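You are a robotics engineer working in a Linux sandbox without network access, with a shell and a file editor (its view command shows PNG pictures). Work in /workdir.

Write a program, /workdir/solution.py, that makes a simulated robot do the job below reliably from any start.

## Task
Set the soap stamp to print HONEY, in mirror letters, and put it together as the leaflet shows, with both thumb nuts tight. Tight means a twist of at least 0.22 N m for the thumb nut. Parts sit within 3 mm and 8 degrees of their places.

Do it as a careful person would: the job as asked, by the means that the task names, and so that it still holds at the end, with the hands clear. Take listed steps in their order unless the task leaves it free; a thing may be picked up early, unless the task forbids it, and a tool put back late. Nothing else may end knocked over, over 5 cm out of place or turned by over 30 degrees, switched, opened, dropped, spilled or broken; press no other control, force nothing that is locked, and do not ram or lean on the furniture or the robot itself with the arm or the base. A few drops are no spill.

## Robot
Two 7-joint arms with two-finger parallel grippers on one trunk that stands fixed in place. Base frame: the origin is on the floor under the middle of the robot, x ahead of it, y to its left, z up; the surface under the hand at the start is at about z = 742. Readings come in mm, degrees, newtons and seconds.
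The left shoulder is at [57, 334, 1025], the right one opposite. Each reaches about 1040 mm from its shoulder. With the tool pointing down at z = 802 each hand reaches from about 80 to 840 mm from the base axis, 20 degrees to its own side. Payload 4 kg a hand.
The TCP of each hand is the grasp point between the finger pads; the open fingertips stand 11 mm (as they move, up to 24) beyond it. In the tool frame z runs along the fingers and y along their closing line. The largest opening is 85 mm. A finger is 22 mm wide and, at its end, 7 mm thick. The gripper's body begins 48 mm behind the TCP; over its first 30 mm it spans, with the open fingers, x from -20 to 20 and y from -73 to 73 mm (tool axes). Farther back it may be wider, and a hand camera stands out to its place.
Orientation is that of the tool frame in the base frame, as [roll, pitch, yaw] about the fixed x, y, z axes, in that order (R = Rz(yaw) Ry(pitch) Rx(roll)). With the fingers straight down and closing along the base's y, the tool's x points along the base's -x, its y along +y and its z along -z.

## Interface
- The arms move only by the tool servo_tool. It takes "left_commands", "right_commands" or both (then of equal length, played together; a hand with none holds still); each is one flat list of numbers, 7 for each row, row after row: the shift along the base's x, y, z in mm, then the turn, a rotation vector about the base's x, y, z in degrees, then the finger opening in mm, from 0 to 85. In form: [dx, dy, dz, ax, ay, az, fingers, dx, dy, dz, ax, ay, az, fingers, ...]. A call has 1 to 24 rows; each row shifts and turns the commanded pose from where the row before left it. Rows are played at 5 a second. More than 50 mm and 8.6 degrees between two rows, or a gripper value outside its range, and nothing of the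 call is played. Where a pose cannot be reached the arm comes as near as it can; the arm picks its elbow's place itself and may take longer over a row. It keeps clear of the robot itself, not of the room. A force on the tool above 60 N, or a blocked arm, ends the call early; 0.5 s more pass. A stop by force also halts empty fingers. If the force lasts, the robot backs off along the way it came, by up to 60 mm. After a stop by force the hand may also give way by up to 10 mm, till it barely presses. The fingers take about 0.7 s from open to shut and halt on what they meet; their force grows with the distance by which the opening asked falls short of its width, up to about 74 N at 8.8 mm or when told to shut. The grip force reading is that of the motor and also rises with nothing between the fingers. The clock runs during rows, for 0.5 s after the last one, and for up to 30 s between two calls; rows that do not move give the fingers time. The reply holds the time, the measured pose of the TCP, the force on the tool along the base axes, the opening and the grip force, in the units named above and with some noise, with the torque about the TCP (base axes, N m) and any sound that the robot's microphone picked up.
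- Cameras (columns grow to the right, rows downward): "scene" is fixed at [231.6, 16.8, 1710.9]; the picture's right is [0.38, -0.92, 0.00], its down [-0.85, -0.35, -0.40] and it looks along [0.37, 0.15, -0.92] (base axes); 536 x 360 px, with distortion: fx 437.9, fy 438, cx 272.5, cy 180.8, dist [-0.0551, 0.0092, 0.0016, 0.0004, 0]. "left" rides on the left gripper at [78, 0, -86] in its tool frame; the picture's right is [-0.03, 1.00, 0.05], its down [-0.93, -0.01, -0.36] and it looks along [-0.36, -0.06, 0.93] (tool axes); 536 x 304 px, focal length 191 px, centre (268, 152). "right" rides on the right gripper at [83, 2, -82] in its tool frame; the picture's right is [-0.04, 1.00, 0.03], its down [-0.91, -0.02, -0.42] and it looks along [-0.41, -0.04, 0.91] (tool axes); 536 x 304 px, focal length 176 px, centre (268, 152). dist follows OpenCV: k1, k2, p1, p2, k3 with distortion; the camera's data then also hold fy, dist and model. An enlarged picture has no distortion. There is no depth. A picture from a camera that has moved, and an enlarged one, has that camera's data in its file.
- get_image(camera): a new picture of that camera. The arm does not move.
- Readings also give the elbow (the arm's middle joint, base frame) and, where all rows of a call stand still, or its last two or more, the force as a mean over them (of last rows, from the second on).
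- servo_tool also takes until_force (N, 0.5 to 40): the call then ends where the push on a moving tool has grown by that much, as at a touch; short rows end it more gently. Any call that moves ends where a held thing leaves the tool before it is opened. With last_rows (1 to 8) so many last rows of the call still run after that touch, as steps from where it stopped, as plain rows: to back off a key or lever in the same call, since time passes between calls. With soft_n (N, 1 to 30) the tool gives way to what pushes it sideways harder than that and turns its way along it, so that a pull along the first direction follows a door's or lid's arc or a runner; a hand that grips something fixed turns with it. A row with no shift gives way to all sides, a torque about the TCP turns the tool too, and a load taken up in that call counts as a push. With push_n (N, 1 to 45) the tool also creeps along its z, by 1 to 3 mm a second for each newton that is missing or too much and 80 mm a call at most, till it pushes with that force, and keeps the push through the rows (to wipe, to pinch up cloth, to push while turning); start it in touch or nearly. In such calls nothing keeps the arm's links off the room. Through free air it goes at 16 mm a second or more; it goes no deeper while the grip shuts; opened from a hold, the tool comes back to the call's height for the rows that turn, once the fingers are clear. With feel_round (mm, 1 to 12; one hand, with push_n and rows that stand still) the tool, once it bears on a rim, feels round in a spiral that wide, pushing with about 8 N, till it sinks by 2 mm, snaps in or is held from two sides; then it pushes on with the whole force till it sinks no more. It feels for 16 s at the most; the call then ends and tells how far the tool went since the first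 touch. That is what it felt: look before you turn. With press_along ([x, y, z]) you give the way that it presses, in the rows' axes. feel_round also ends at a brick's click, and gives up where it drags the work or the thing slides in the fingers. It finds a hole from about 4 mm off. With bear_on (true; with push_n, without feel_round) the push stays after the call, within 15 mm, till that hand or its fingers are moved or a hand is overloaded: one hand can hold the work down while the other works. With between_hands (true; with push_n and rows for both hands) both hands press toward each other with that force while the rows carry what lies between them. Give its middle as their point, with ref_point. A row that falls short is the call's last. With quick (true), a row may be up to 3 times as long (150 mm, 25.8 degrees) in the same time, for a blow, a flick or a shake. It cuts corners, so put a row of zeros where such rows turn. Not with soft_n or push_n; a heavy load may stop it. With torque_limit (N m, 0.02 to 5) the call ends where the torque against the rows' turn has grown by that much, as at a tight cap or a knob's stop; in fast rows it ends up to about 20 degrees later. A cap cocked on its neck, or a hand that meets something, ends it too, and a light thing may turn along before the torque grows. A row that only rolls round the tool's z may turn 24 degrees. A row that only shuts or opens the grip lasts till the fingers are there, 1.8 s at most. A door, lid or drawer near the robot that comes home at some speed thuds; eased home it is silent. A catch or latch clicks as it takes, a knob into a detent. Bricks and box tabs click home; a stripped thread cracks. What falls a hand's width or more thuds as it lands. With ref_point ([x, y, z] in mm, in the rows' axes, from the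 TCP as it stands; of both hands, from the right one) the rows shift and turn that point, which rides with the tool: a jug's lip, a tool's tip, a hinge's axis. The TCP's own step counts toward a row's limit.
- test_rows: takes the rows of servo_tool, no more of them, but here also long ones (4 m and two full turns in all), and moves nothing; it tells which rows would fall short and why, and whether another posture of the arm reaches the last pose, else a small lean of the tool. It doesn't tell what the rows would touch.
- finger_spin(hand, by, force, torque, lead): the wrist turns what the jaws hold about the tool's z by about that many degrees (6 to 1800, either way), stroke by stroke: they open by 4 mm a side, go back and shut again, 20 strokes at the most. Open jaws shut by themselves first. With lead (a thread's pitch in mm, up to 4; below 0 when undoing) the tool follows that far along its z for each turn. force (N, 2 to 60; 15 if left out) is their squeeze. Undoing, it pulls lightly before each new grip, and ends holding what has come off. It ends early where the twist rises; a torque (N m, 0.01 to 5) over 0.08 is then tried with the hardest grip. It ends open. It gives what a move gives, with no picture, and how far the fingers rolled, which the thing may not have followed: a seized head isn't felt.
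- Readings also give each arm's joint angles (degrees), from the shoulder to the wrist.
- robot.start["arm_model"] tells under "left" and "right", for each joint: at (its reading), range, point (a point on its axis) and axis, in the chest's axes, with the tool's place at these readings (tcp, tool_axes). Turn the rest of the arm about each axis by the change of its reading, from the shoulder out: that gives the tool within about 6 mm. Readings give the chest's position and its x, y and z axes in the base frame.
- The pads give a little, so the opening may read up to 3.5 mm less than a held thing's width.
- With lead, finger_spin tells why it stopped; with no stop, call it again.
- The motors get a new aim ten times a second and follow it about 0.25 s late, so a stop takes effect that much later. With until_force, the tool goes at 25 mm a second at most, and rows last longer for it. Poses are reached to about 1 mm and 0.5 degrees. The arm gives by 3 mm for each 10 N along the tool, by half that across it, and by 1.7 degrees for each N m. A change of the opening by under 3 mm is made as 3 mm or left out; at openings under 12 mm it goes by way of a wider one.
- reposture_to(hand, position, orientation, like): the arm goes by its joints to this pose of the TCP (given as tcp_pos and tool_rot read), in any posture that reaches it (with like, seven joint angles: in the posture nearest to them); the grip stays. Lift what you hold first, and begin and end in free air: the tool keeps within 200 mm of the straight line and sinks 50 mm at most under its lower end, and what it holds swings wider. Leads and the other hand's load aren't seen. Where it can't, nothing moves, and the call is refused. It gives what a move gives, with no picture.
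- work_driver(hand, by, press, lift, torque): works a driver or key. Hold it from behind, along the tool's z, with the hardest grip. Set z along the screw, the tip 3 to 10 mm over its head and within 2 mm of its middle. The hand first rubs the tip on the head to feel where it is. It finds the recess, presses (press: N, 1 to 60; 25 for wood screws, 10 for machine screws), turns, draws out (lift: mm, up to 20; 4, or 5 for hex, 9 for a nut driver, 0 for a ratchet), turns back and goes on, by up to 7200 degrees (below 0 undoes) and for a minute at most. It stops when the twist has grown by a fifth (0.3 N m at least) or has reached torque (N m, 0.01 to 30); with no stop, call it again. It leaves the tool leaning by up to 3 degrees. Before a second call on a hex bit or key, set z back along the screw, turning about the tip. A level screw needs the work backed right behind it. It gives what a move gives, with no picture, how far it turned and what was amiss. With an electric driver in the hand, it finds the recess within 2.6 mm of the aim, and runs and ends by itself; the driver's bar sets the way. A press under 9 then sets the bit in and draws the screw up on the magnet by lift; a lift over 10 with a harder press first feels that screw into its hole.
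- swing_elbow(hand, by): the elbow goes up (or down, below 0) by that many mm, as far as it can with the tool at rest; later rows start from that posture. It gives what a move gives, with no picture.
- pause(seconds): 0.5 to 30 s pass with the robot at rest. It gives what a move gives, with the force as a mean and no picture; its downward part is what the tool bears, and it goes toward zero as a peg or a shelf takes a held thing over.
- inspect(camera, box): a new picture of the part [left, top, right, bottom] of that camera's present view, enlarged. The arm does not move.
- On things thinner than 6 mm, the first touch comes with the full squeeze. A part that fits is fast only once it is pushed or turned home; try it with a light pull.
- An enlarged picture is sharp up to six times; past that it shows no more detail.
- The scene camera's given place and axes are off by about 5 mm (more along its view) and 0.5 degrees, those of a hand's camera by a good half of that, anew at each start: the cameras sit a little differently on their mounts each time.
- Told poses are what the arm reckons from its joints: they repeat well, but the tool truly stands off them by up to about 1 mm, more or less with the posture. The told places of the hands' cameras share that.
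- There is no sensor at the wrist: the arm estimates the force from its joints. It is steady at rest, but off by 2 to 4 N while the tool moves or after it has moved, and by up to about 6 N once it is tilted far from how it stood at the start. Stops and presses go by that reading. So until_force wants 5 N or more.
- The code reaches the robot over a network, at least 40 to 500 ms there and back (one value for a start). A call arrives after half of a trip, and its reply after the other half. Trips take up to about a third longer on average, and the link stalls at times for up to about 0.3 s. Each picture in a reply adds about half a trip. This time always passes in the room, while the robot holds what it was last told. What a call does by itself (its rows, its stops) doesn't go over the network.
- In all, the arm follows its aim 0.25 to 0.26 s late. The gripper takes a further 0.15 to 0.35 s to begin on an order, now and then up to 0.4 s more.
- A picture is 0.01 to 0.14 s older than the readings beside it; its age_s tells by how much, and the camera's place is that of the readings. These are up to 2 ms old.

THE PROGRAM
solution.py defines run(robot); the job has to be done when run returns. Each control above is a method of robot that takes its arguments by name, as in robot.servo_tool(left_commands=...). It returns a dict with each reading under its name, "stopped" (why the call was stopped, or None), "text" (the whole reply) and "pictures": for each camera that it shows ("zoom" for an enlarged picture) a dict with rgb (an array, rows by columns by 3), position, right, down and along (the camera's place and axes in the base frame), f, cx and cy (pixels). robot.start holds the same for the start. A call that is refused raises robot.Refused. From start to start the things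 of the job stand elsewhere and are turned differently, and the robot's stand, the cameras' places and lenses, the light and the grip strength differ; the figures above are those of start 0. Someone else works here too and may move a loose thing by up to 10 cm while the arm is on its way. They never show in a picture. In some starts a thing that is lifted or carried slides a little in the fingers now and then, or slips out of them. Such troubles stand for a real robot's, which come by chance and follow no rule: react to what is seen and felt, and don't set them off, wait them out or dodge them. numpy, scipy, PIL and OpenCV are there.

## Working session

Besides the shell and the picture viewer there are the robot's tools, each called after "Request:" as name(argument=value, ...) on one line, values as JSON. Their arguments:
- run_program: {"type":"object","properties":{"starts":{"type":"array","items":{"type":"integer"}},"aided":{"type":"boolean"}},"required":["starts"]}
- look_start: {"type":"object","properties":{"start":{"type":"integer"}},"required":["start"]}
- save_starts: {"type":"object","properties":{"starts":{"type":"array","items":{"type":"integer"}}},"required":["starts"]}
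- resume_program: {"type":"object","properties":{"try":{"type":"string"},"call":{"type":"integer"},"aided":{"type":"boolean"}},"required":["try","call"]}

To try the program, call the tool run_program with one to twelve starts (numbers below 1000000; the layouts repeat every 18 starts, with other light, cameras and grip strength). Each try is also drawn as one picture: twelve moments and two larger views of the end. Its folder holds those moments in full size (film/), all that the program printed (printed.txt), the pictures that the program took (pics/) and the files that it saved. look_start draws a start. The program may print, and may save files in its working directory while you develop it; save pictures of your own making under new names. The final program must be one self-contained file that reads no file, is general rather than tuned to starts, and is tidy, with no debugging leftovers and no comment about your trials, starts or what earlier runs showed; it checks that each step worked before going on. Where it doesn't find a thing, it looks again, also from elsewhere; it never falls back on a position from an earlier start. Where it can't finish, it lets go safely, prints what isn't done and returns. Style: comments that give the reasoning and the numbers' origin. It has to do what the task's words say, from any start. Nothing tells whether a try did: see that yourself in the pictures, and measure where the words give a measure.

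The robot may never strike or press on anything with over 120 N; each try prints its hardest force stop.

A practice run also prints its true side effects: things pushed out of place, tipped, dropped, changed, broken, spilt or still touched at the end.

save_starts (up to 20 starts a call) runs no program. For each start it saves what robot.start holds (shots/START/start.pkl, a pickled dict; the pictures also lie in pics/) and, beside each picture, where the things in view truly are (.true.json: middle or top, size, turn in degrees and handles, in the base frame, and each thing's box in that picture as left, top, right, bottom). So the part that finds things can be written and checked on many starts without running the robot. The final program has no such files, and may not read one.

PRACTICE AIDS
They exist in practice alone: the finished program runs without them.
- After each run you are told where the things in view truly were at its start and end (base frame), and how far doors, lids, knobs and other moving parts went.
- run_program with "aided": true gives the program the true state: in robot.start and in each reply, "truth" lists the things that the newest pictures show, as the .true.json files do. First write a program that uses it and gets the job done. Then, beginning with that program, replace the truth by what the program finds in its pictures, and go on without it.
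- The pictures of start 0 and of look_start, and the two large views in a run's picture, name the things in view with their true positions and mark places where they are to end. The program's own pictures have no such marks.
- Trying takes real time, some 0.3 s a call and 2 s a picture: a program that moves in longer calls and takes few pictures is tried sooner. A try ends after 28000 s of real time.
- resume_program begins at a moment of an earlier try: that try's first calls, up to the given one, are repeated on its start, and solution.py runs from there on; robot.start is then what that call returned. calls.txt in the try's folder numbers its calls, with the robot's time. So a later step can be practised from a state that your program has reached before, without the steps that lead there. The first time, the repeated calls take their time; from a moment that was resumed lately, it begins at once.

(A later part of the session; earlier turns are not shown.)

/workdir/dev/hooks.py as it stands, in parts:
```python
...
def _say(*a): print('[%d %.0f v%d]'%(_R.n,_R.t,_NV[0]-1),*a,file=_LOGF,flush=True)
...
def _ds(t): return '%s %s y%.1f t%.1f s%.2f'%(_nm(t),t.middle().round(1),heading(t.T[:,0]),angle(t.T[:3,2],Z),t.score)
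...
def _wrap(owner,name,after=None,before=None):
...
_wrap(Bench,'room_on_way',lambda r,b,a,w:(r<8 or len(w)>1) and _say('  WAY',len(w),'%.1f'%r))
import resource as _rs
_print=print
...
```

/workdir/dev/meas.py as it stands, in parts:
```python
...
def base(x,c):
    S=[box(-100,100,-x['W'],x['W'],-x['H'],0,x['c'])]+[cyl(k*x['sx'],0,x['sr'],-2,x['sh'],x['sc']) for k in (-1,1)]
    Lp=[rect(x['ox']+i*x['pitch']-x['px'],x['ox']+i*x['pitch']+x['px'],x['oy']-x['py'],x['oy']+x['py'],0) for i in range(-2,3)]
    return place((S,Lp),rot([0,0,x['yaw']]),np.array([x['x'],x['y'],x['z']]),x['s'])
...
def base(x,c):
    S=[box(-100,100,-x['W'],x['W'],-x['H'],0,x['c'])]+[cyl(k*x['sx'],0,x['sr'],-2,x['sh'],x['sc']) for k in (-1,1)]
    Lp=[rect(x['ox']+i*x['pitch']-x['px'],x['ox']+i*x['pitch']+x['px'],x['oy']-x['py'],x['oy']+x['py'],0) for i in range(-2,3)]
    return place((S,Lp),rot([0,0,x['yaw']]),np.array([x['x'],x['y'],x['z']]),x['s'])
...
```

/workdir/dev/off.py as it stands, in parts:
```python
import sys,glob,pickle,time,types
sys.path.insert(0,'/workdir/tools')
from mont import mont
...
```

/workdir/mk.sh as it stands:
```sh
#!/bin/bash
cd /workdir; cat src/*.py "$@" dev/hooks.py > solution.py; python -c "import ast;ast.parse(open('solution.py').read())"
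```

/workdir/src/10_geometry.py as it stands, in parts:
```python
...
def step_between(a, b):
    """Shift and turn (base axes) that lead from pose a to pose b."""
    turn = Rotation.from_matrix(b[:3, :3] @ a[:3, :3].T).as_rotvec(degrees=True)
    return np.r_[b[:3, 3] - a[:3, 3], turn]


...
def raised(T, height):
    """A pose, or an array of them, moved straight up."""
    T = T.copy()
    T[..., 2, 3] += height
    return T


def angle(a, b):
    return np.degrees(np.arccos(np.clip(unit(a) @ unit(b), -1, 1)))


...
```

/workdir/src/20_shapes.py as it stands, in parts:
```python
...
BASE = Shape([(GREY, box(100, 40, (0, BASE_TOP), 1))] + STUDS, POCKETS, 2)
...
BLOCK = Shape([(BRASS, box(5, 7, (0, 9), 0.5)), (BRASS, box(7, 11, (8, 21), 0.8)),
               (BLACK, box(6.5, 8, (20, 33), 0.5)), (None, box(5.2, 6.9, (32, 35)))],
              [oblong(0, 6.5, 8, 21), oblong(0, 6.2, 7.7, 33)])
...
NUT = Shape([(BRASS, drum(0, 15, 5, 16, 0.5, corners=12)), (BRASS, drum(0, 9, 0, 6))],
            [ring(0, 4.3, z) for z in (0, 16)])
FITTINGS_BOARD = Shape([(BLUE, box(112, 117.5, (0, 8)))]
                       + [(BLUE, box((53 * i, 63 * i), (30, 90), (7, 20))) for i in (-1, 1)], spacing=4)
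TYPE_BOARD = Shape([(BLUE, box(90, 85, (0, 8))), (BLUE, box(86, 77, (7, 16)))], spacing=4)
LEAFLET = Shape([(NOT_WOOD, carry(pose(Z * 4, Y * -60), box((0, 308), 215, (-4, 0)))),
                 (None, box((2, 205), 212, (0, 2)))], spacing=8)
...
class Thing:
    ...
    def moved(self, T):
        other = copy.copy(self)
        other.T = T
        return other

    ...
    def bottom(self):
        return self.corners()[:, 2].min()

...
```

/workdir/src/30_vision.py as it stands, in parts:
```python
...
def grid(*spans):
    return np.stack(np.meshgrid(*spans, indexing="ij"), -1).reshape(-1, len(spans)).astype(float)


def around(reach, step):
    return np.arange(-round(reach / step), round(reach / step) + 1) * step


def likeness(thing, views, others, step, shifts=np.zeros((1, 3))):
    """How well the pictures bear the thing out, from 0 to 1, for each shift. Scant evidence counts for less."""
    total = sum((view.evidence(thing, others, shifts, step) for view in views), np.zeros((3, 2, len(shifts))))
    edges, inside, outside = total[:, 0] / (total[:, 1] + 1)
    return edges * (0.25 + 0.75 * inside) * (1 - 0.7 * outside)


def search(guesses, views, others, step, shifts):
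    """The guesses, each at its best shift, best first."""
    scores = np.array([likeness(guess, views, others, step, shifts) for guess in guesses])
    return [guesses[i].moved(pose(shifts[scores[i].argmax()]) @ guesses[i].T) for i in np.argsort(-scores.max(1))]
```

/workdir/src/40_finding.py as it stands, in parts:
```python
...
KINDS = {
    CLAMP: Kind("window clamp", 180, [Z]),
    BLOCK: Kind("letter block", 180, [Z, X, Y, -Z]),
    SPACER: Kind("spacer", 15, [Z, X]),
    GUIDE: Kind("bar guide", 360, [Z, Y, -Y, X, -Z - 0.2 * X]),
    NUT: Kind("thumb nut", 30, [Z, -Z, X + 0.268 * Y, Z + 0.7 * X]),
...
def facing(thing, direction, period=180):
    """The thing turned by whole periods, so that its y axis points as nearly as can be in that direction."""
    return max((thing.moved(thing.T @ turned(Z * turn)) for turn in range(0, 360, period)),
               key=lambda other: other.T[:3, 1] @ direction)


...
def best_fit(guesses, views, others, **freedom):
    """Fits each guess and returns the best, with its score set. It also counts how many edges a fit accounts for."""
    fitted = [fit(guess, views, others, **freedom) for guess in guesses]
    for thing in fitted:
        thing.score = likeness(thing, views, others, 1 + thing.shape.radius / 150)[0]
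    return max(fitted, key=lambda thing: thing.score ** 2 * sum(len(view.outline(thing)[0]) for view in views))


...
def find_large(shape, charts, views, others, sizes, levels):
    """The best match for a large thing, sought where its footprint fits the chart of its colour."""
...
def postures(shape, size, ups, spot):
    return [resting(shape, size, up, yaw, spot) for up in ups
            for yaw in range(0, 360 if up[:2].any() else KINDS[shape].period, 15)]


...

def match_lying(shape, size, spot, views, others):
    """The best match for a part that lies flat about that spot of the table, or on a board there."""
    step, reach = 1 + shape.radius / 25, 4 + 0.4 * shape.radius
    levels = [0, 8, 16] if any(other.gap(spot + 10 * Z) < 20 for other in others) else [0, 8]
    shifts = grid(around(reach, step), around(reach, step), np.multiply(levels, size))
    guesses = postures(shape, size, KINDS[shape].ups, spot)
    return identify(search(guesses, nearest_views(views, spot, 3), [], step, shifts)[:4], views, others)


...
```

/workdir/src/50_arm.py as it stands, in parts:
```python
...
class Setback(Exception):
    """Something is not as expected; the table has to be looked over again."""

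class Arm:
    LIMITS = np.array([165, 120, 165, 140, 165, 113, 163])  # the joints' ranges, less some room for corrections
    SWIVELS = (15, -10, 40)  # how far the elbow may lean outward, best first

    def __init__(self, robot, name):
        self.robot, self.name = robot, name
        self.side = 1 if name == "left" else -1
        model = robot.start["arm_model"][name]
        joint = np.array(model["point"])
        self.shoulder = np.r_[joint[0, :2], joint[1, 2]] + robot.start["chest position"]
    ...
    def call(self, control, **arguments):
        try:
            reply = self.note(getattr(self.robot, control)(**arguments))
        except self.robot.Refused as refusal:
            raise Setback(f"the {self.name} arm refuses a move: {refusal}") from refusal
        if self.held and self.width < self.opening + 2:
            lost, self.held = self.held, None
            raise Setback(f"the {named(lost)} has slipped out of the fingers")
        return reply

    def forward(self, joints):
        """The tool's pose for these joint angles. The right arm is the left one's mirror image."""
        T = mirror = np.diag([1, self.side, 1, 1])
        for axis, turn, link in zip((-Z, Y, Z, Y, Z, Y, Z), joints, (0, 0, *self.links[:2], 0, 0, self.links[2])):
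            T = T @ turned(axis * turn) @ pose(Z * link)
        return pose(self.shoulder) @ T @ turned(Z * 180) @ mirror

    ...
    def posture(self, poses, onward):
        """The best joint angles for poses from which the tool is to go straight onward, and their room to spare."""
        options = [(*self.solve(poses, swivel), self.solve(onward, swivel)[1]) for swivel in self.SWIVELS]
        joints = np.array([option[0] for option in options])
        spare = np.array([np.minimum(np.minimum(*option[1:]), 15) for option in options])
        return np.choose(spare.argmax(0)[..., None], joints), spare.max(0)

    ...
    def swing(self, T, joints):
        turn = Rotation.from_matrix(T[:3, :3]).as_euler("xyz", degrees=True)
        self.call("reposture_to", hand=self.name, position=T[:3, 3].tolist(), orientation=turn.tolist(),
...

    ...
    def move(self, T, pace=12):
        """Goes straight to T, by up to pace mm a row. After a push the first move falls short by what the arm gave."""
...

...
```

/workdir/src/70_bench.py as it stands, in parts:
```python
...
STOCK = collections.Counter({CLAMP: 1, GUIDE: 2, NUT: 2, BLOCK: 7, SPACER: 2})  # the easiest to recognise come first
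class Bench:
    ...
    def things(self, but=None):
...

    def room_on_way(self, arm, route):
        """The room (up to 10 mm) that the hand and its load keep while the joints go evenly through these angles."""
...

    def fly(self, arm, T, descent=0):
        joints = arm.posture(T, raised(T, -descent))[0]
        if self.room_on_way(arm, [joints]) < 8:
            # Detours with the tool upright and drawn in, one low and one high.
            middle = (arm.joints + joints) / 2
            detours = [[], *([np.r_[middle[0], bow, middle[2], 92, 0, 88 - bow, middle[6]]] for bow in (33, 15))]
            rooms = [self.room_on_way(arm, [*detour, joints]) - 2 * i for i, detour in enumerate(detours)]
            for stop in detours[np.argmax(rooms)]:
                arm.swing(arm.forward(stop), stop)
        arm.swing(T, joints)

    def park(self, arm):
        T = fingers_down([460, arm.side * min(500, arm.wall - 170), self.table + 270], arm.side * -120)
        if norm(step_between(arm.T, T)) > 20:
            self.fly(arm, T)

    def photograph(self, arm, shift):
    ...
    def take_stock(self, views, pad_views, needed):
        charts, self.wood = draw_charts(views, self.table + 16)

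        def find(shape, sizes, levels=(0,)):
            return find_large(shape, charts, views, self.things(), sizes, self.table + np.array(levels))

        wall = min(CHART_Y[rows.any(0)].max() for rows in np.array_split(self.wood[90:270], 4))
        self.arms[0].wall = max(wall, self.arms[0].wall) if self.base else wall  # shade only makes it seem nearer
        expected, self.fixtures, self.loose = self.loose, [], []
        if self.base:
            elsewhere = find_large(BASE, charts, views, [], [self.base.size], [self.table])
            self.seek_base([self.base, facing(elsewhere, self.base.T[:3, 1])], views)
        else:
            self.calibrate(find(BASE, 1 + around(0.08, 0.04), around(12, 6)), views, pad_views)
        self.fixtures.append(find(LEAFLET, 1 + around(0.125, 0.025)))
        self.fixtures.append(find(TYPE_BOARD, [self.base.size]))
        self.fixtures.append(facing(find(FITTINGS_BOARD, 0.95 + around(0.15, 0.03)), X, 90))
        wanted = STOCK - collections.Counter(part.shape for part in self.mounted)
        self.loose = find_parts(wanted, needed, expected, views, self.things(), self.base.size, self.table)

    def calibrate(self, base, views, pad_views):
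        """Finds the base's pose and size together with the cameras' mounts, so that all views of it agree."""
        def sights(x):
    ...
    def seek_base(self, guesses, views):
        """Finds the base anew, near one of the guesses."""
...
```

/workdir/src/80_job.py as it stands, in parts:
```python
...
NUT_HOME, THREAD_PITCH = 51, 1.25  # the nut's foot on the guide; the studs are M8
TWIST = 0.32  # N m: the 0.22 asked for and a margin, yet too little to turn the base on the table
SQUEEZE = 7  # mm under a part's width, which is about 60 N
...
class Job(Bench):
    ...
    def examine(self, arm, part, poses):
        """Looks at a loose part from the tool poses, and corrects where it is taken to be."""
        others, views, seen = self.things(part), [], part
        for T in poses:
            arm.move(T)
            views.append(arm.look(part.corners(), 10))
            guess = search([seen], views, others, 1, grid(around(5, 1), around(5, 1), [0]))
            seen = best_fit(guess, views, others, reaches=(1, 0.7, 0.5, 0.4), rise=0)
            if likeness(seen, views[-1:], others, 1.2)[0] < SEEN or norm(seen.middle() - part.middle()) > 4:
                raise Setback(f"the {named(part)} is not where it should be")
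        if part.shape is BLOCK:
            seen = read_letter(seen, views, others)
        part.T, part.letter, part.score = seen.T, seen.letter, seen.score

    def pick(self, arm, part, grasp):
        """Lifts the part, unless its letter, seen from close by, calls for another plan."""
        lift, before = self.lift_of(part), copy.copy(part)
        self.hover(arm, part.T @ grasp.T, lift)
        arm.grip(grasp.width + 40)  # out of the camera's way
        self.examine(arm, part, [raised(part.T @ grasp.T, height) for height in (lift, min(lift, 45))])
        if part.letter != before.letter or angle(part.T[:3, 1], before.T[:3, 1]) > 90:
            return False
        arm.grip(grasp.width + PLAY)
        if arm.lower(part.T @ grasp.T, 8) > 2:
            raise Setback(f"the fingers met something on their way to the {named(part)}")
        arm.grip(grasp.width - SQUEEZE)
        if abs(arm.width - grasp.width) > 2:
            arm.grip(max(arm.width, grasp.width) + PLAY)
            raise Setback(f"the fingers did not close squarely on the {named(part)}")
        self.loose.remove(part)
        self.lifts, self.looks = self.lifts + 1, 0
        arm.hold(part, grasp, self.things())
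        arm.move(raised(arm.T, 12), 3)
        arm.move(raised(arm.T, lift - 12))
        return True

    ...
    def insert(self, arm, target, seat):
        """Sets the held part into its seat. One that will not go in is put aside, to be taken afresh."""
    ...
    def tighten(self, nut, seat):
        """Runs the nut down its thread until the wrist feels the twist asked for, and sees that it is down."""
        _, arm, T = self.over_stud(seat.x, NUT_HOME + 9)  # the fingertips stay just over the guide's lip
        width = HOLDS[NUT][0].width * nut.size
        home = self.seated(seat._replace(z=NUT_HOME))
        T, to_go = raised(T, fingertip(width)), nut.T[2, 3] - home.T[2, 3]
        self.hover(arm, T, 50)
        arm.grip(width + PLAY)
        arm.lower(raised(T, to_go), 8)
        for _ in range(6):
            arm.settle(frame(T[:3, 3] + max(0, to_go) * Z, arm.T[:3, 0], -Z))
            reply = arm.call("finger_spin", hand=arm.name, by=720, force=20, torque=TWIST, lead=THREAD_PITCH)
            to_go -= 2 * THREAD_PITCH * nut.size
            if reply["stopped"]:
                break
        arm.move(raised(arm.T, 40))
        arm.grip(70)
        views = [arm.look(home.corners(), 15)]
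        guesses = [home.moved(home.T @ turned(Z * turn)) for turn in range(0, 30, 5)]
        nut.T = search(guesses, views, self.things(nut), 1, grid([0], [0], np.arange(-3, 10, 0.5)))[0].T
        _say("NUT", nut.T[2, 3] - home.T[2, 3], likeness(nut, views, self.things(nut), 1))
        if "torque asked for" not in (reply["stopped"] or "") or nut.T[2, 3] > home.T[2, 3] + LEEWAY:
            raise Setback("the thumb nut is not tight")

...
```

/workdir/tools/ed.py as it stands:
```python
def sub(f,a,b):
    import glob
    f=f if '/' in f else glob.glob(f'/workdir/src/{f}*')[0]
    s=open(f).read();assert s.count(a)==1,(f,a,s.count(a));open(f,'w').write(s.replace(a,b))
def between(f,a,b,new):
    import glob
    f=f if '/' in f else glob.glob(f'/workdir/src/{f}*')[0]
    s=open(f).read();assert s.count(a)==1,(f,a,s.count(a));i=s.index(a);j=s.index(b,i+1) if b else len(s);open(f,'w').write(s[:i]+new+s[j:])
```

```bash
cd /workdir && python - <<'E'
import sys;sys.path.insert(0,'/workdir/tools')
from ed import *
sub('50','''class Arm:
''','''class Refusal(Setback):
    """The robot has turned a move down, and nothing has moved."""


class Arm:
''')
sub('50','raise Setback(f"the {self.name} arm refuses a move: {refusal}") from refusal','raise Refusal(f"the {self.name} arm refuses a move ({refusal})") from refusal')
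between('70','    def fly(','    def park(','''    def fly(self, arm, T, descent=0):
        """Goes to T by the joints: directly if there is room, else by way of an upright, drawn-in posture."""
        joints = arm.posture(T, raised(T, -descent))[0]
        middle = (arm.joints + joints) / 2
        detours = [[], *([np.r_[middle[0], bow, middle[2], 92, 0, 88 - bow, middle[6]]] for bow in (33, 15))]
        if self.room_on_way(arm, [joints]) < 8:
            detours.sort(key=lambda stops: 2 * len(stops) - self.room_on_way(arm, [*stops, joints]))
        for stops in detours:
            with contextlib.suppress(Refusal):
                for stop in stops:
                    arm.swing(arm.forward(stop), stop)
                arm.swing(T, joints)
                return
        raise Setback(f"the {arm.name} arm finds no way to where it is needed")

''')
between('70','        expected, self.fixtures, self.loose = self.loose, [], []','        wanted = STOCK','''        expected, self.fixtures, self.loose = self.loose, [], []
        if self.base:
            before, elsewhere = self.base, find_large(BASE, charts, views, [], [self.base.size], [self.table])
            self.seek_base([before, facing(elsewhere, before.T[:3, 1])], views)
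            if norm(self.base.middle() - before.middle()) > 10:  # someone has given it a new place
                self.origin = self.base.T[:3, 3]
        else:
            self.calibrate(find(BASE, 1 + around(0.08, 0.04), around(12, 4)), views, pad_views)
        self.fixtures.append(find(LEAFLET, 1 + around(0.125, 0.025)))
        self.fixtures.append(find(TYPE_BOARD, [self.base.size]))
        self.fixtures.append(facing(find(FITTINGS_BOARD, 0.95 + around(0.15, 0.03)), X, 90))
        if min(thing.score for thing in self.fixtures) < 0.16:  # their edges are faint: they score from 0.23 up
            raise Setback("the leaflet or a board cannot be made out")
''')
sub('40','''def match_lying(''','''def second_opinion(part, views, others):
    """The part, or the same one lying another way if the views clearly speak for that."""
    guesses = postures(part.shape, part.size, KINDS[part.shape].ups, np.r_[part.middle()[:2], part.bottom()])
    guesses = search(guesses, views, others, 1.5, grid(around(6, 1.5), around(6, 1.5), [0]))
    rival = best_fit(guesses[:3], views, others, rise=0)
    return rival if rival.score > part.score + 0.12 else part


def match_lying(''')
sub('80','''        if part.shape is BLOCK:
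            seen = read_letter''','''        seen = second_opinion(seen, views, others)
        if part.shape is BLOCK:
            seen = read_letter''')
sub('80','''unless its letter, seen from close by, calls for another plan."""''','''unless a close look at it calls for another plan."""''')
sub('80',"angle(part.T[:3, 1], before.T[:3, 1]) > 90","norm(step_between(before.T, part.T)[3:]) > 20")
sub('80',"TWIST = 0.32  # N m: the 0.22 asked for and a margin, yet too little to turn the base on the table",
 "TWIST, LAST_TWIST = 0.32, 0.45  # N m: 0.22 is asked for and the wrist errs by 0.1; the base stays put up to 0.65")
sub('80','''                break
        arm.move(raised(arm.T, 40))''','''                break
        arm.call("finger_spin", hand=arm.name, by=15, force=60, torque=LAST_TWIST, lead=THREAD_PITCH)
        arm.move(raised(arm.T, 40))''')
sub('80','''        _say("NUT", nut.T[2, 3] - home.T[2, 3], likeness(nut, views, self.things(nut), 1))
''','')
sub('/workdir/dev/hooks.py',"import resource as _rs","""_wrap(Job,'tighten',lambda r,j,n,s:_say('NUT %.1f'%(n.T[2,3]-j.table-51*n.size)))
_wrap(None,'second_opinion',lambda r,p,*a:r is not p and _say('  RIVAL',_ds(p),'->',_ds(r)))
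import resource as _rs""")
E
./mk.sh; python dev/r1.py 015_start{4,9}
```

```text
015_start4 41s mem 381 lean 0 n 14 fix 0.31 0.51 0.41 [902.  33. 869.] 
015_start9 44s mem 384 lean 0 n 14 fix 0.35 0.47 0.37 [870. 189. 878.] 
```

Request:
run_program(starts=[23,24,25,26,28,30,32,51])

```text
start 23: the program ran to its end; ended at 1958 s after 1623 calls; force stops 0; side effects: none; picture: runs/016_start23/film.png
truly, at the start (base frame, mm): stamp base middle [650.0, 107.0, 770.0], turned -151.0 degrees; brass letter h block middle [752.0, 210.0, 758.0], turned -94.0 degrees; brass letter o block middle [722.0, 359.0, 758.0], turned 137.0 degrees; brass letter n block middle [630.0, 209.0, 758.0], turned 95.0 degrees; brass letter e block middle [573.0, 355.0, 766.0], turned 103.0 degrees; brass letter y block middle [748.0, 305.0, 758.0], turned -16.0 degrees; window clamp middle [757.0, -186.0, 765.0], turned 96.0 degrees; black spacer middle [622.0, -156.0, 755.0], turned -62.0 degrees; red bar guide middle [695.0, -164.0, 759.0], turned -73.0 degrees; black spacer middle [786.0, -29.0, 748.0], turned -113.0 degrees; red bar guide middle [689.0, -242.0, 759.0], turned 38.0 degrees; thumb nut middle [653.0, -43.0, 749.0], turned -93.0 degrees; thumb nut middle [616.0, -228.0, 757.0], turned 95.0 degrees; brass letter l block middle [590.0, 281.0, 766.0], turned 103.0 degrees; brass letter k block middle [582.0, 318.0, 766.0], turned -77.0 degrees; type board middle [628.0, 309.0, 749.0], turned -77.0 degrees
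truly, at the end (base frame, mm): stamp base middle [649.0, 107.0, 770.0], turned -153.0 degrees; brass letter h block middle [623.0, 94.0, 771.0], turned 27.0 degrees; brass letter o block middle [636.0, 101.0, 771.0], turned -153.0 degrees; brass letter n block middle [649.0, 107.0, 771.0], turned -153.0 degrees; brass letter e block middle [661.0, 113.0, 771.0], turned -153.0 degrees; brass letter y block middle [674.0, 120.0, 771.0], turned -153.0 degrees; window clamp middle [649.0, 107.0, 779.0], turned 27.0 degrees; black spacer middle [586.0, 75.0, 768.0], turned -50.0 degrees; red bar guide middle [597.0, 80.0, 789.0], turned -152.0 degrees; red bar guide middle [701.0, 134.0, 789.0], turned 28.0 degrees; thumb nut middle [712.0, 139.0, 799.0], turned -39.0 degrees; thumb nut middle [586.0, 75.0, 799.0], turned 142.0 degrees; brass letter k block middle [582.0, 318.0, 766.0], turned -77.0 degrees; brass letter l block middle [590.0, 281.0, 766.0], turned 103.0 degrees; type board middle [628.0, 309.0, 749.0], turned -77.0 degrees
Looking again: the thumb nut is not tight.
Looking again: the thumb nut is not where it should be.
Looking again: no hand can take the thumb nut to its place.
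Looking again: no hand can take the thumb nut to its place.
Looking again: the thumb nut is not where it should be.
Looking again: the thumb nut is not where it should be.
Looking again: the thumb nut is not where it should be.
Not done: thumb nut.

start 24: the program ran to its end; ended at 1416 s after 935 calls; force stops 0; side effects: none; picture: runs/016_start24/film.png
truly, at the start (base frame, mm): stamp base middle [624.0, 67.0, 773.0], turned 129.0 degrees; brass letter h block middle [762.0, 269.0, 760.0], turned 15.0 degrees; brass letter o block middle [732.0, 184.0, 760.0], turned -149.0 degrees; brass letter n block middle [769.0, 188.0, 760.0], turned 175.0 degrees; brass letter e block middle [571.0, 193.0, 760.0], turned 60.0 degrees; brass letter y block middle [683.0, 296.0, 768.0], turned -77.0 degrees; window clamp middle [707.0, -213.0, 770.0], turned 87.0 degrees; black spacer middle [640.0, -96.0, 758.0], turned 74.0 degrees; red bar guide middle [636.0, -158.0, 761.0], turned -10.0 degrees; black spacer middle [545.0, -188.0, 758.0], turned 3.0 degrees; red bar guide middle [627.0, -217.0, 761.0], turned 127.0 degrees; thumb nut middle [591.0, -89.0, 759.0], turned -146.0 degrees; thumb nut middle [541.0, -128.0, 759.0], turned 138.0 degrees; brass letter l block middle [607.0, 259.0, 768.0], turned 103.0 degrees; brass letter k block middle [598.0, 297.0, 768.0], turned -77.0 degrees; type board middle [645.0, 288.0, 751.0], turned -77.0 degrees
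truly, at the end (base frame, mm): stamp base middle [623.0, 68.0, 773.0], turned 127.0 degrees; brass letter h block middle [640.0, 44.0, 773.0], turned -53.0 degrees; brass letter o block middle [632.0, 56.0, 773.0], turned 127.0 degrees; brass letter n block middle [623.0, 68.0, 773.0], turned 127.0 degrees; brass letter e block middle [614.0, 79.0, 773.0], turned -53.0 degrees; brass letter y block middle [606.0, 91.0, 773.0], turned -53.0 degrees; window clamp middle [623.0, 68.0, 782.0], turned 127.0 degrees; black spacer middle [580.0, 126.0, 770.0], turned 81.0 degrees; red bar guide middle [587.0, 116.0, 792.0], turned 127.0 degrees; black spacer middle [666.0, 10.0, 770.0], turned 14.0 degrees; red bar guide middle [659.0, 20.0, 792.0], turned -53.0 degrees; thumb nut middle [580.0, 126.0, 801.0], turned -137.0 degrees; thumb nut middle [666.0, 10.0, 801.0], turned 164.0 degrees; brass letter k block middle [598.0, 297.0, 768.0], turned -77.0 degrees; brass letter l block middle [607.0, 259.0, 768.0], turned 103.0 degrees; type board middle [645.0, 288.0, 751.0], turned -77.0 degrees
Looking again: the stamp base is not where it was.
Looking again: the thumb nut is not where it should be.
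The stamp is set to HONEY and both nuts are tight.

start 25: the program ran to its end; ended at 2419 s after 1866 calls; force stops 0; side effects: stamp left was pushed out of place; picture: runs/016_start25/film.png
truly, at the start (base frame, mm): stamp base middle [584.0, 107.0, 775.0], turned 12.0 degrees; brass letter h block middle [638.0, 292.0, 770.0], turned 78.0 degrees; brass letter o block middle [699.0, 205.0, 751.0], turned -161.0 degrees; brass letter n block middle [565.0, 199.0, 762.0], turned -179.0 degrees; brass letter e block middle [737.0, 322.0, 751.0], turned 123.0 degrees; brass letter y block middle [646.0, 333.0, 770.0], turned -102.0 degrees; window clamp middle [693.0, -165.0, 768.0], turned 92.0 degrees; black spacer middle [541.0, -157.0, 758.0], turned 4.0 degrees; red bar guide middle [614.0, -128.0, 761.0], turned 32.0 degrees; black spacer middle [568.0, -204.0, 758.0], turned 51.0 degrees; red bar guide middle [621.0, -248.0, 761.0], turned -108.0 degrees; thumb nut middle [545.0, -98.0, 759.0], turned -18.0 degrees; thumb nut middle [456.0, -260.0, 752.0], turned -55.0 degrees; brass letter l block middle [547.0, 290.0, 770.0], turned 78.0 degrees; brass letter k block middle [556.0, 330.0, 770.0], turned -102.0 degrees; type board middle [597.0, 300.0, 752.0], turned -102.0 degrees
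truly, at the end (base frame, mm): stamp base middle [559.0, 38.0, 775.0], turned -45.0 degrees; brass letter h block middle [536.0, 59.0, 775.0], turned 135.0 degrees; brass letter o block middle [548.0, 48.0, 775.0], turned -45.0 degrees; brass letter n block middle [559.0, 37.0, 775.0], turned 135.0 degrees; brass letter e block middle [570.0, 27.0, 775.0], turned 135.0 degrees; brass letter y block middle [581.0, 16.0, 775.0], turned 135.0 degrees; window clamp middle [559.0, 38.0, 784.0], turned -45.0 degrees; black spacer middle [613.0, -17.0, 772.0], turned -41.0 degrees; red bar guide middle [605.0, -7.0, 795.0], turned -44.0 degrees; black spacer middle [505.0, 91.0, 772.0], turned 21.0 degrees; red bar guide middle [514.0, 83.0, 795.0], turned 135.0 degrees; thumb nut middle [504.0, 92.0, 806.0], turned 170.0 degrees; thumb nut middle [613.0, -17.0, 806.0], turned 154.0 degrees; brass letter k block middle [647.0, 337.0, 770.0], turned -68.0 degrees; brass letter l block middle [663.0, 299.0, 770.0], turned 112.0 degrees; type board middle [699.0, 336.0, 752.0], turned -68.0 degrees
Looking again: the bar guide does not sit right.
Looking again: the thumb nut is not tight.
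Looking again: the thumb nut is not tight.
Looking again: the thumb nut is not where it should be.
Looking again: no hand can take the thumb nut to its place.
Looking again: no hand can take the thumb nut to its place.
Looking again: the thumb nut is not where it should be.
The stamp is set to HONEY and both nuts are tight.

start 26: the program ran to its end; ended at 2143 s after 1203 calls; force stops 0; side effects: none; picture: runs/016_start26/film.png
truly, at the start (base frame, mm): stamp base middle [618.0, 147.0, 768.0], turned -31.0 degrees; brass letter h block middle [690.0, 396.0, 764.0], turned 89.0 degrees; brass letter o block middle [760.0, 400.0, 756.0], turned -160.0 degrees; brass letter n block middle [749.0, 329.0, 746.0], turned -8.0 degrees; brass letter e block middle [575.0, 370.0, 764.0], turned 2.0 degrees; brass letter y block middle [771.0, 351.0, 756.0], turned -113.0 degrees; window clamp middle [699.0, -121.0, 766.0], turned 97.0 degrees; black spacer middle [554.0, -114.0, 754.0], turned 51.0 degrees; red bar guide middle [620.0, -79.0, 758.0], turned 40.0 degrees; black spacer middle [712.0, 9.0, 746.0], turned -106.0 degrees; red bar guide middle [636.0, -166.0, 758.0], turned 89.0 degrees; thumb nut middle [598.0, 4.0, 747.0], turned 53.0 degrees; thumb nut middle [573.0, -266.0, 756.0], turned 66.0 degrees; fittings board middle [651.0, -142.0, 750.0], turned -74.0 degrees; brass letter l block middle [609.0, 341.0, 764.0], turned 89.0 degrees; brass letter k block middle [609.0, 379.0, 764.0], turned -91.0 degrees
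truly, at the end (base frame, mm): stamp base middle [618.0, 147.0, 768.0], turned -30.0 degrees; brass letter h block middle [643.0, 133.0, 768.0], turned 151.0 degrees; brass letter o block middle [631.0, 140.0, 768.0], turned 151.0 degrees; brass letter n block middle [618.0, 147.0, 768.0], turned 150.0 degrees; brass letter e block middle [606.0, 154.0, 768.0], turned -30.0 degrees; brass letter y block middle [593.0, 161.0, 768.0], turned -29.0 degrees; window clamp middle [618.0, 147.0, 777.0], turned 151.0 degrees; black spacer middle [679.0, 113.0, 765.0], turned 65.0 degrees; red bar guide middle [568.0, 175.0, 786.0], turned 152.0 degrees; black spacer middle [558.0, 181.0, 765.0], turned -107.0 degrees; red bar guide middle [669.0, 118.0, 786.0], turned -30.0 degrees; thumb nut middle [558.0, 181.0, 796.0], turned 27.0 degrees; thumb nut middle [679.0, 112.0, 796.0], turned 109.0 degrees; brass letter k block middle [609.0, 379.0, 764.0], turned -91.0 degrees; brass letter l block middle [609.0, 341.0, 764.0], turned 89.0 degrees; type board middle [651.0, 359.0, 747.0], turned -91.0 degrees
Looking again: the thumb nut is not where it should be.
Looking again: the thumb nut has slipped out of the fingers.
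The stamp is set to HONEY and both nuts are tight.

start 28: the program ran to its end; ended at 1695 s after 1045 calls; force stops 0; side effects: none; picture: runs/016_start28/film.png
truly, at the start (base frame, mm): stamp base middle [670.0, 94.0, 772.0], turned 2.0 degrees; brass letter h block middle [752.0, 234.0, 760.0], turned -50.0 degrees; brass letter o block middle [758.0, 273.0, 760.0], turned -35.0 degrees; brass letter n block middle [766.0, 333.0, 749.0], turned -9.0 degrees; brass letter e block middle [766.0, 174.0, 760.0], turned 108.0 degrees; brass letter y block middle [536.0, 319.0, 753.0], turned 82.0 degrees; window clamp middle [684.0, -171.0, 767.0], turned 89.0 degrees; black spacer middle [525.0, -192.0, 756.0], turned -66.0 degrees; red bar guide middle [593.0, -190.0, 760.0], turned -179.0 degrees; black spacer middle [542.0, -259.0, 756.0], turned 178.0 degrees; red bar guide middle [621.0, -256.0, 760.0], turned -96.0 degrees; thumb nut middle [536.0, -129.0, 758.0], turned -4.0 degrees; thumb nut middle [568.0, -297.0, 758.0], turned -127.0 degrees; brass letter l block middle [606.0, 262.0, 768.0], turned 87.0 degrees; brass letter k block middle [608.0, 302.0, 768.0], turned -93.0 degrees; type board middle [652.0, 279.0, 750.0], turned -93.0 degrees
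truly, at the end (base frame, mm): stamp base middle [633.0, 93.0, 772.0], turned 3.0 degrees; brass letter h block middle [603.0, 91.0, 773.0], turned 3.0 degrees; brass letter o block middle [618.0, 92.0, 773.0], turned 3.0 degrees; brass letter n block middle [633.0, 93.0, 773.0], turned -177.0 degrees; brass letter e block middle [647.0, 94.0, 773.0], turned -177.0 degrees; brass letter y block middle [663.0, 95.0, 773.0], turned -177.0 degrees; window clamp middle [633.0, 93.0, 782.0], turned 3.0 degrees; black spacer middle [559.0, 88.0, 770.0], turned -48.0 degrees; red bar guide middle [694.0, 97.0, 792.0], turned 3.0 degrees; black spacer middle [707.0, 97.0, 770.0], turned 178.0 degrees; red bar guide middle [571.0, 89.0, 792.0], turned -177.0 degrees; thumb nut middle [707.0, 98.0, 802.0], turned -77.0 degrees; thumb nut middle [559.0, 89.0, 802.0], turned 162.0 degrees; brass letter k block middle [608.0, 302.0, 768.0], turned -93.0 degrees; brass letter l block middle [606.0, 262.0, 768.0], turned 87.0 degrees; type board middle [652.0, 279.0, 750.0], turned -93.0 degrees
Looking again: the fingers did not close squarely on the bar guide.
The stamp is set to HONEY and both nuts are tight.

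start 30: the program ran to its end; ended at 1881 s after 1117 calls; force stops 0; side effects: none; picture: runs/016_start30/film.png
truly, at the start (base frame, mm): stamp base middle [669.0, 132.0, 771.0], turned -97.0 degrees; brass letter h block middle [755.0, 390.0, 747.0], turned 27.0 degrees; brass letter o block middle [740.0, 272.0, 758.0], turned 121.0 degrees; brass letter n block middle [495.0, 372.0, 747.0], turned 22.0 degrees; brass letter e block middle [684.0, 265.0, 758.0], turned -98.0 degrees; brass letter y block middle [583.0, 194.0, 751.0], turned 9.0 degrees; window clamp middle [753.0, -123.0, 764.0], turned 100.0 degrees; black spacer middle [599.0, -73.0, 754.0], turned 87.0 degrees; red bar guide middle [674.0, -72.0, 758.0], turned 178.0 degrees; black spacer middle [780.0, 23.0, 747.0], turned 112.0 degrees; red bar guide middle [610.0, -146.0, 758.0], turned -169.0 degrees; thumb nut middle [621.0, 2.0, 748.0], turned 81.0 degrees; thumb nut middle [621.0, -218.0, 756.0], turned -8.0 degrees; fittings board middle [681.0, -127.0, 749.0], turned -91.0 degrees; brass letter l block middle [590.0, 331.0, 767.0], turned 108.0 degrees; brass letter k block middle [577.0, 371.0, 767.0], turned -72.0 degrees
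truly, at the end (base frame, mm): stamp base middle [668.0, 132.0, 771.0], turned -101.0 degrees; brass letter h block middle [662.0, 102.0, 772.0], turned -101.0 degrees; brass letter o block middle [665.0, 117.0, 772.0], turned 79.0 degrees; brass letter n block middle [668.0, 132.0, 772.0], turned 79.0 degrees; brass letter e block middle [671.0, 148.0, 772.0], turned -101.0 degrees; brass letter y block middle [674.0, 163.0, 772.0], turned -101.0 degrees; window clamp middle [668.0, 132.0, 781.0], turned 79.0 degrees; black spacer middle [654.0, 55.0, 769.0], turned 90.0 degrees; red bar guide middle [656.0, 69.0, 792.0], turned -101.0 degrees; black spacer middle [682.0, 209.0, 769.0], turned 118.0 degrees; red bar guide middle [680.0, 196.0, 792.0], turned 79.0 degrees; thumb nut middle [682.0, 208.0, 803.0], turned 42.0 degrees; thumb nut middle [653.0, 56.0, 803.0], turned 44.0 degrees; brass letter k block middle [577.0, 371.0, 767.0], turned -72.0 degrees; brass letter l block middle [590.0, 331.0, 767.0], turned 108.0 degrees; type board middle [628.0, 365.0, 748.0], turned -73.0 degrees
Looking again: the thumb nut is not where it should be.
The stamp is set to HONEY and both nuts are tight.

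start 32: the program ran to its end; ended at 1952 s after 1378 calls; force stops 0; side effects: none; picture: runs/016_start32/film.png
truly, at the start (base frame, mm): stamp base middle [602.0, 92.0, 774.0], turned 172.0 degrees; brass letter h block middle [652.0, 148.0, 752.0], turned -124.0 degrees; brass letter o block middle [721.0, 282.0, 762.0], turned 74.0 degrees; brass letter n block middle [547.0, 242.0, 770.0], turned 81.0 degrees; brass letter e block middle [710.0, 337.0, 762.0], turned -159.0 degrees; brass letter y block middle [580.0, 189.0, 762.0], turned 161.0 degrees; window clamp middle [664.0, -189.0, 772.0], turned 85.0 degrees; black spacer middle [534.0, -129.0, 760.0], turned -134.0 degrees; red bar guide middle [592.0, -133.0, 763.0], turned -125.0 degrees; black spacer middle [513.0, -236.0, 760.0], turned -139.0 degrees; red bar guide middle [568.0, -259.0, 763.0], turned -129.0 degrees; thumb nut middle [569.0, -189.0, 761.0], turned -172.0 degrees; thumb nut middle [497.0, -276.0, 761.0], turned 3.0 degrees; brass letter l block middle [553.0, 281.0, 770.0], turned 81.0 degrees; brass letter k block middle [559.0, 320.0, 770.0], turned -99.0 degrees; fittings board middle [598.0, -205.0, 755.0], turned -92.0 degrees
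truly, at the end (base frame, mm): stamp base middle [602.0, 92.0, 774.0], turned 172.0 degrees; brass letter h block middle [631.0, 88.0, 775.0], turned -7.0 degrees; brass letter o block middle [617.0, 90.0, 775.0], turned 173.0 degrees; brass letter n block middle [602.0, 92.0, 775.0], turned 172.0 degrees; brass letter e block middle [588.0, 94.0, 775.0], turned -8.0 degrees; brass letter y block middle [573.0, 96.0, 775.0], turned -7.0 degrees; window clamp middle [603.0, 92.0, 784.0], turned -8.0 degrees; black spacer middle [531.0, 102.0, 772.0], turned -113.0 degrees; red bar guide middle [663.0, 84.0, 794.0], turned -7.0 degrees; black spacer middle [675.0, 83.0, 772.0], turned -160.0 degrees; red bar guide middle [542.0, 100.0, 794.0], turned 172.0 degrees; thumb nut middle [674.0, 83.0, 804.0], turned -21.0 degrees; thumb nut middle [530.0, 102.0, 804.0], turned 78.0 degrees; brass letter k block middle [559.0, 320.0, 770.0], turned -99.0 degrees; brass letter l block middle [553.0, 281.0, 770.0], turned 81.0 degrees; type board middle [600.0, 294.0, 753.0], turned -99.0 degrees
Looking again: the letter block O has slipped out of the fingers.
Looking again: the fingers met something on their way to the letter block.
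Looking again: the thumb nut has slipped out of the fingers.
The stamp is set to HONEY and both nuts are tight.

start 51: the program ran to its end; ended at 1478 s after 938 calls; force stops 0; side effects: none; picture: runs/016_start51/film.png
truly, at the start (base frame, mm): stamp base middle [541.0, 79.0, 777.0], turned 149.0 degrees; brass letter h block middle [712.0, 317.0, 764.0], turned 148.0 degrees; brass letter o block middle [725.0, 354.0, 754.0], turned 2.0 degrees; brass letter n block middle [567.0, 233.0, 764.0], turned 38.0 degrees; brass letter e block middle [675.0, 217.0, 764.0], turned 104.0 degrees; brass letter y block middle [637.0, 349.0, 772.0], turned 79.0 degrees; window clamp middle [658.0, -112.0, 773.0], turned -78.0 degrees; black spacer middle [713.0, -56.0, 754.0], turned 131.0 degrees; red bar guide middle [561.0, -90.0, 765.0], turned -115.0 degrees; black spacer middle [714.0, -132.0, 754.0], turned -8.0 degrees; red bar guide middle [580.0, -157.0, 765.0], turned -44.0 degrees; thumb nut middle [506.0, -83.0, 763.0], turned -118.0 degrees; thumb nut middle [495.0, -204.0, 763.0], turned -23.0 degrees; fittings board middle [584.0, -132.0, 757.0], turned -80.0 degrees; brass letter k block middle [559.0, 383.0, 772.0], turned -101.0 degrees; brass letter l block middle [552.0, 345.0, 772.0], turned 79.0 degrees
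truly, at the end (base frame, mm): stamp base middle [541.0, 80.0, 777.0], turned 149.0 degrees; brass letter h block middle [566.0, 65.0, 777.0], turned 149.0 degrees; brass letter o block middle [553.0, 72.0, 777.0], turned -31.0 degrees; brass letter n block middle [541.0, 80.0, 777.0], turned -31.0 degrees; brass letter e block middle [529.0, 87.0, 777.0], turned -31.0 degrees; brass letter y block middle [516.0, 95.0, 777.0], turned -31.0 degrees; window clamp middle [541.0, 79.0, 786.0], turned 149.0 degrees; black spacer middle [480.0, 117.0, 774.0], turned 177.0 degrees; red bar guide middle [593.0, 49.0, 796.0], turned -31.0 degrees; black spacer middle [603.0, 43.0, 774.0], turned 18.0 degrees; red bar guide middle [489.0, 111.0, 796.0], turned 149.0 degrees; thumb nut middle [479.0, 117.0, 806.0], turned 40.0 degrees; thumb nut middle [603.0, 43.0, 806.0], turned 161.0 degrees; brass letter k block middle [559.0, 383.0, 772.0], turned -101.0 degrees; brass letter l block middle [552.0, 345.0, 772.0], turned 79.0 degrees; type board middle [599.0, 356.0, 755.0], turned -101.0 degrees
Looking again: the thumb nut is not where it should be.
The stamp is set to HONEY and both nuts are tight.
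```

```bash
cd /workdir && rm -rf runs/016*/pics; cat > dev/spin.sh <<'E'
for r in "$@"; do echo "== $r"; grep "finger_spin\|NUT\|SEEK\|PRINT\|END" runs/$r/log.txt | grep -v "rolled: 720" | sed "s/reply finger_spin {'hand': //; s/'force'.*'torque'//; s/, 'lead': 1.25}//; s/the twist at the wrist rose to the torque asked for/TORQ/; s/fingers rolled//" | cut -c1-260; done
E
bash dev/spin.sh 016_start{23,25,24,26,28,30,32,51}
```

```text
== 016_start23
[713 1014 v100]   'left', 'by': 720, : 0.32 TORQ | : 292.0 | strokes: 4
[714 1028 v100]   'left', 'by': 15, : 0.45 TORQ | : 1.0 | strokes: 2
[718 1032 v101] NUT 2.0
[779 1313 v108]   'right', 'by': 720, : 0.32 TORQ | : 306.0 | strokes: 4
[780 1326 v108]   'right', 'by': 15, : 0.45 TORQ | : 1.0 | strokes: 2
[784 1330 v109] PRINT Looking again: the thumb nut is not tight.
[922 1399 v121]   SEEK d [-1.8 -1.4 -1.3]
[926 1435 v122] PRINT Looking again: the thumb nut is not where it should be.
[1063 1502 v134]   SEEK d [ 0.1 -0.   0. ]
[1063 1502 v134] PRINT Looking again: no hand can take the thumb nut to its place.
[1199 1595 v146]   SEEK d [-0.3 -0.  -0.1]
[1199 1595 v146] PRINT Looking again: no hand can take the thumb nut to its place.
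[1335 1690 v158]   SEEK d [0.1 0.  0. ]
[1339 1729 v159] PRINT Looking again: the thumb nut is not where it should be.
[1476 1800 v171]   SEEK d [0.2 0.1 0. ]
[1480 1839 v172] PRINT Looking again: the thumb nut is not where it should be.
[1618 1911 v184]   SEEK d [-0.1 -0.  -0. ]
[1622 1951 v185] PRINT Looking again: the thumb nut is not where it should be.
[1623 1958 v185] PRINT Not done: thumb nut.
[1623 1958 v185] END real 2249 cpu 329 mem 465
== 016_start25
[703 853 v102] PRINT Looking again: the bar guide does not sit right.
[840 936 v114]   SEEK d [ 0.1 -0.1 -0.5]
[942 1296 v128]   'left', 'by': 720, : 0.32 TORQ | : 119.0 | strokes: 3
[943 1310 v128]   'left', 'by': 15, : 0.45 TORQ | : 0.0 | strokes: 2
[947 1314 v129] NUT 1.5
[1010 1586 v136]   'right', 'by': 720, : 0.32 TORQ | : 119.0 | strokes: 3
[1011 1600 v136]   'right', 'by': 15, : 0.45 TORQ | : 1.0 | strokes: 2
[1015 1604 v137] PRINT Looking again: the thumb nut is not tight.
[1152 1688 v149]   SEEK d [-2.  -1.8 -1.1]
[1158 1762 v149]   'left', 'by': 720, : 0.32 TORQ | : 360.0 | strokes: 5
[1159 1768 v149]   'left', 'by': 15, : 0.45  | : 15.0 | strokes: 1
[1163 1772 v150] PRINT Looking again: the thumb nut is not tight.
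[1300 1854 v162]   SEEK d [-1.  -5.8 -6.2]
[1304 1890 v163] PRINT Looking again: the thumb nut is not where it should be.
[1441 1973 v175]   SEEK d [ 0.1  0.4 -0.3]
[1441 1973 v175] PRINT Looking again: no hand can take the thumb nut to its place.
[1577 2080 v187]   SEEK d [ 0.3  0.1 -0.1]
[1577 2080 v187] PRINT Looking again: no hand can take the thumb nut to its place.
[1713 2187 v199]   SEEK d [ 0.2  0.1 -0.1]
[1717 2226 v200] PRINT Looking again: the thumb nut is not where it should be.
[1854 2311 v212]   SEEK d [-0.  -0.6 -0.5]
[1860 2394 v212]   'left', 'by': 720, : 0.32 TORQ | : 403.0 | strokes: 5
[1861 2409 v212]   'left', 'by': 15, : 0.45  | : 15.0 | strokes: 2
[1865 2413 v213] NUT -3.0
[1866 2419 v213] PRINT The stamp is set to HONEY and both nuts are tight.
[1866 2419 v213] END real 2888 cpu 366 mem 484
== 016_start24
[687 962 v94]   'left', 'by': 720, : 0.32 TORQ | : 683.0 | strokes: 6
[688 975 v94]   'left', 'by': 15, : 0.45 TORQ | : 0.0 | strokes: 2
[692 980 v95] NUT 2.0
[715 1016 v99] PRINT Looking again: the stamp base is not where it was.
[735 1044 v102] PRINT Looking again: the thumb nut is not where it should be.
[872 1123 v114]   SEEK d [-1.   0.7 -1.2]
[924 1317 v121]   'left', 'by': 720, : 0.32  | : 710.0 | strokes: 5
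[928 1388 v121]   'left', 'by': 720, : 0.32 TORQ | : 681.0 | strokes: 6
[929 1402 v121]   'left', 'by': 15, : 0.45 TORQ | : 1.0 | strokes: 2
[933 1406 v122] NUT -1.5
[935 1416 v122] PRINT The stamp is set to HONEY and both nuts are tight.
[935 1416 v122] END real 1662 cpu 105 mem 548
== 016_start26
[799 1391 v115]   'left', 'by': 720, : 0.32 TORQ | : 399.0 | strokes: 5
[800 1405 v115]   'left', 'by': 15, : 0.45 TORQ | : 0.0 | strokes: 2
[804 1410 v116] NUT -0.0
[846 1487 v124] PRINT Looking again: the thumb nut is not where it should be.
[984 1614 v136]   SEEK d [ 0.4 -0.2  2. ]
[1000 1661 v139] PRINT Looking again: the thumb nut has slipped out of the fingers.
[1138 1788 v151]   SEEK d [ 0.2  0.2 -0.2]
[1196 2118 v158]   'left', 'by': 720, : 0.32 TORQ | : 404.0 | strokes: 5
[1197 2132 v158]   'left', 'by': 15, : 0.45 TORQ | : 0.0 | strokes: 2
[1201 2137 v159] NUT -0.0
[1203 2143 v159] PRINT The stamp is set to HONEY and both nuts are tight.
[1203 2143 v159] END real 2445 cpu 127 mem 519
== 016_start28
[479 610 v68]   SEEK d [0.  1.2 0.9]
[697 878 v98] PRINT Looking again: the fingers did not close squarely on the bar guide.
[835 976 v110]   SEEK d [0.6 0.4 0.1]
[967 1377 v130]   'left', 'by': 720, : 0.32 TORQ | : 97.0 | strokes: 3
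[968 1391 v130]   'left', 'by': 15, : 0.45 TORQ | : 0.0 | strokes: 2
[972 1395 v131] NUT -0.0
[1039 1672 v138]   'right', 'by': 720, : 0.32 TORQ | : 91.0 | strokes: 3
[1040 1685 v138]   'right', 'by': 15, : 0.45 TORQ | : 1.0 | strokes: 2
[1044 1690 v139] NUT -0.5
[1045 1695 v139] PRINT The stamp is set to HONEY and both nuts are tight.
[1045 1695 v139] END real 1888 cpu 136 mem 491
== 016_start30
[798 1256 v116]   'left', 'by': 720, : 0.32 TORQ | : 424.0 | strokes: 5
[799 1261 v116]   'left', 'by': 15, : 0.45  | : 15.0 | strokes: 1
[803 1265 v117] NUT -1.5
[848 1319 v123] PRINT Looking again: the thumb nut is not where it should be.
[985 1405 v135]   SEEK d [-2.1  0.3 -2.1]
[1110 1856 v154]   'left', 'by': 720, : 0.32 TORQ | : 436.0 | strokes: 5
[1111 1871 v154]   'left', 'by': 15, : 0.45 TORQ | : 0.0 | strokes: 2
[1115 1875 v155] NUT 1.0
[1116 1881 v155] PRINT The stamp is set to HONEY and both nuts are tight.
[1116 1881 v155] END real 2193 cpu 247 mem 476
== 016_start32
[302 340 v41] PRINT Looking again: the letter block O has slipped out of the fingers.
[440 420 v53]   SEEK d [ 0.4 -0.4 -0.1]
[493 539 v63] PRINT Looking again: the fingers met something on their way to the letter block.
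[631 624 v75]   SEEK d [-0.  -0.2 -0. ]
[1091 1410 v143]   'right', 'by': 720, : 0.32 TORQ | : 656.0 | strokes: 6
[1092 1423 v143]   'right', 'by': 15, : 0.45  | : 14.0 | strokes: 1
[1096 1427 v144] NUT -1.5
[1117 1458 v148] PRINT Looking again: the thumb nut has slipped out of the fingers.
[1255 1540 v160]   SEEK d [ 0.3 -0.1 -0.1]
[1372 1929 v179]   'left', 'by': 720, : 0.32 TORQ | : 709.0 | strokes: 7
[1373 1943 v179]   'left', 'by': 15, : 0.45 TORQ | : 1.0 | strokes: 2
[1377 1947 v180] NUT 1.0
[1378 1952 v180] PRINT The stamp is set to HONEY and both nuts are tight.
[1378 1952 v180] END real 2118 cpu 155 mem 555
== 016_start51
[735 1091 v108]   'left', 'by': 720, : 0.32 TORQ | : 522.0 | strokes: 5
[736 1097 v108]   'left', 'by': 15, : 0.45  | : 15.0 | strokes: 1
[740 1101 v109] NUT -1.0
[748 1120 v111] PRINT Looking again: the thumb nut is not where it should be.
[886 1209 v123]   SEEK d [-0.7  0.   0.1]
[932 1463 v130]   'right', 'by': 720, : 0.32 TORQ | : 543.0 | strokes: 6
[933 1469 v130]   'right', 'by': 15, : 0.45  | : 15.0 | strokes: 1
[937 1473 v131] NUT -0.0
[938 1478 v131] PRINT The stamp is set to HONEY and both nuts are tight.
[938 1478 v131] END real 1571 cpu 103 mem 424
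```

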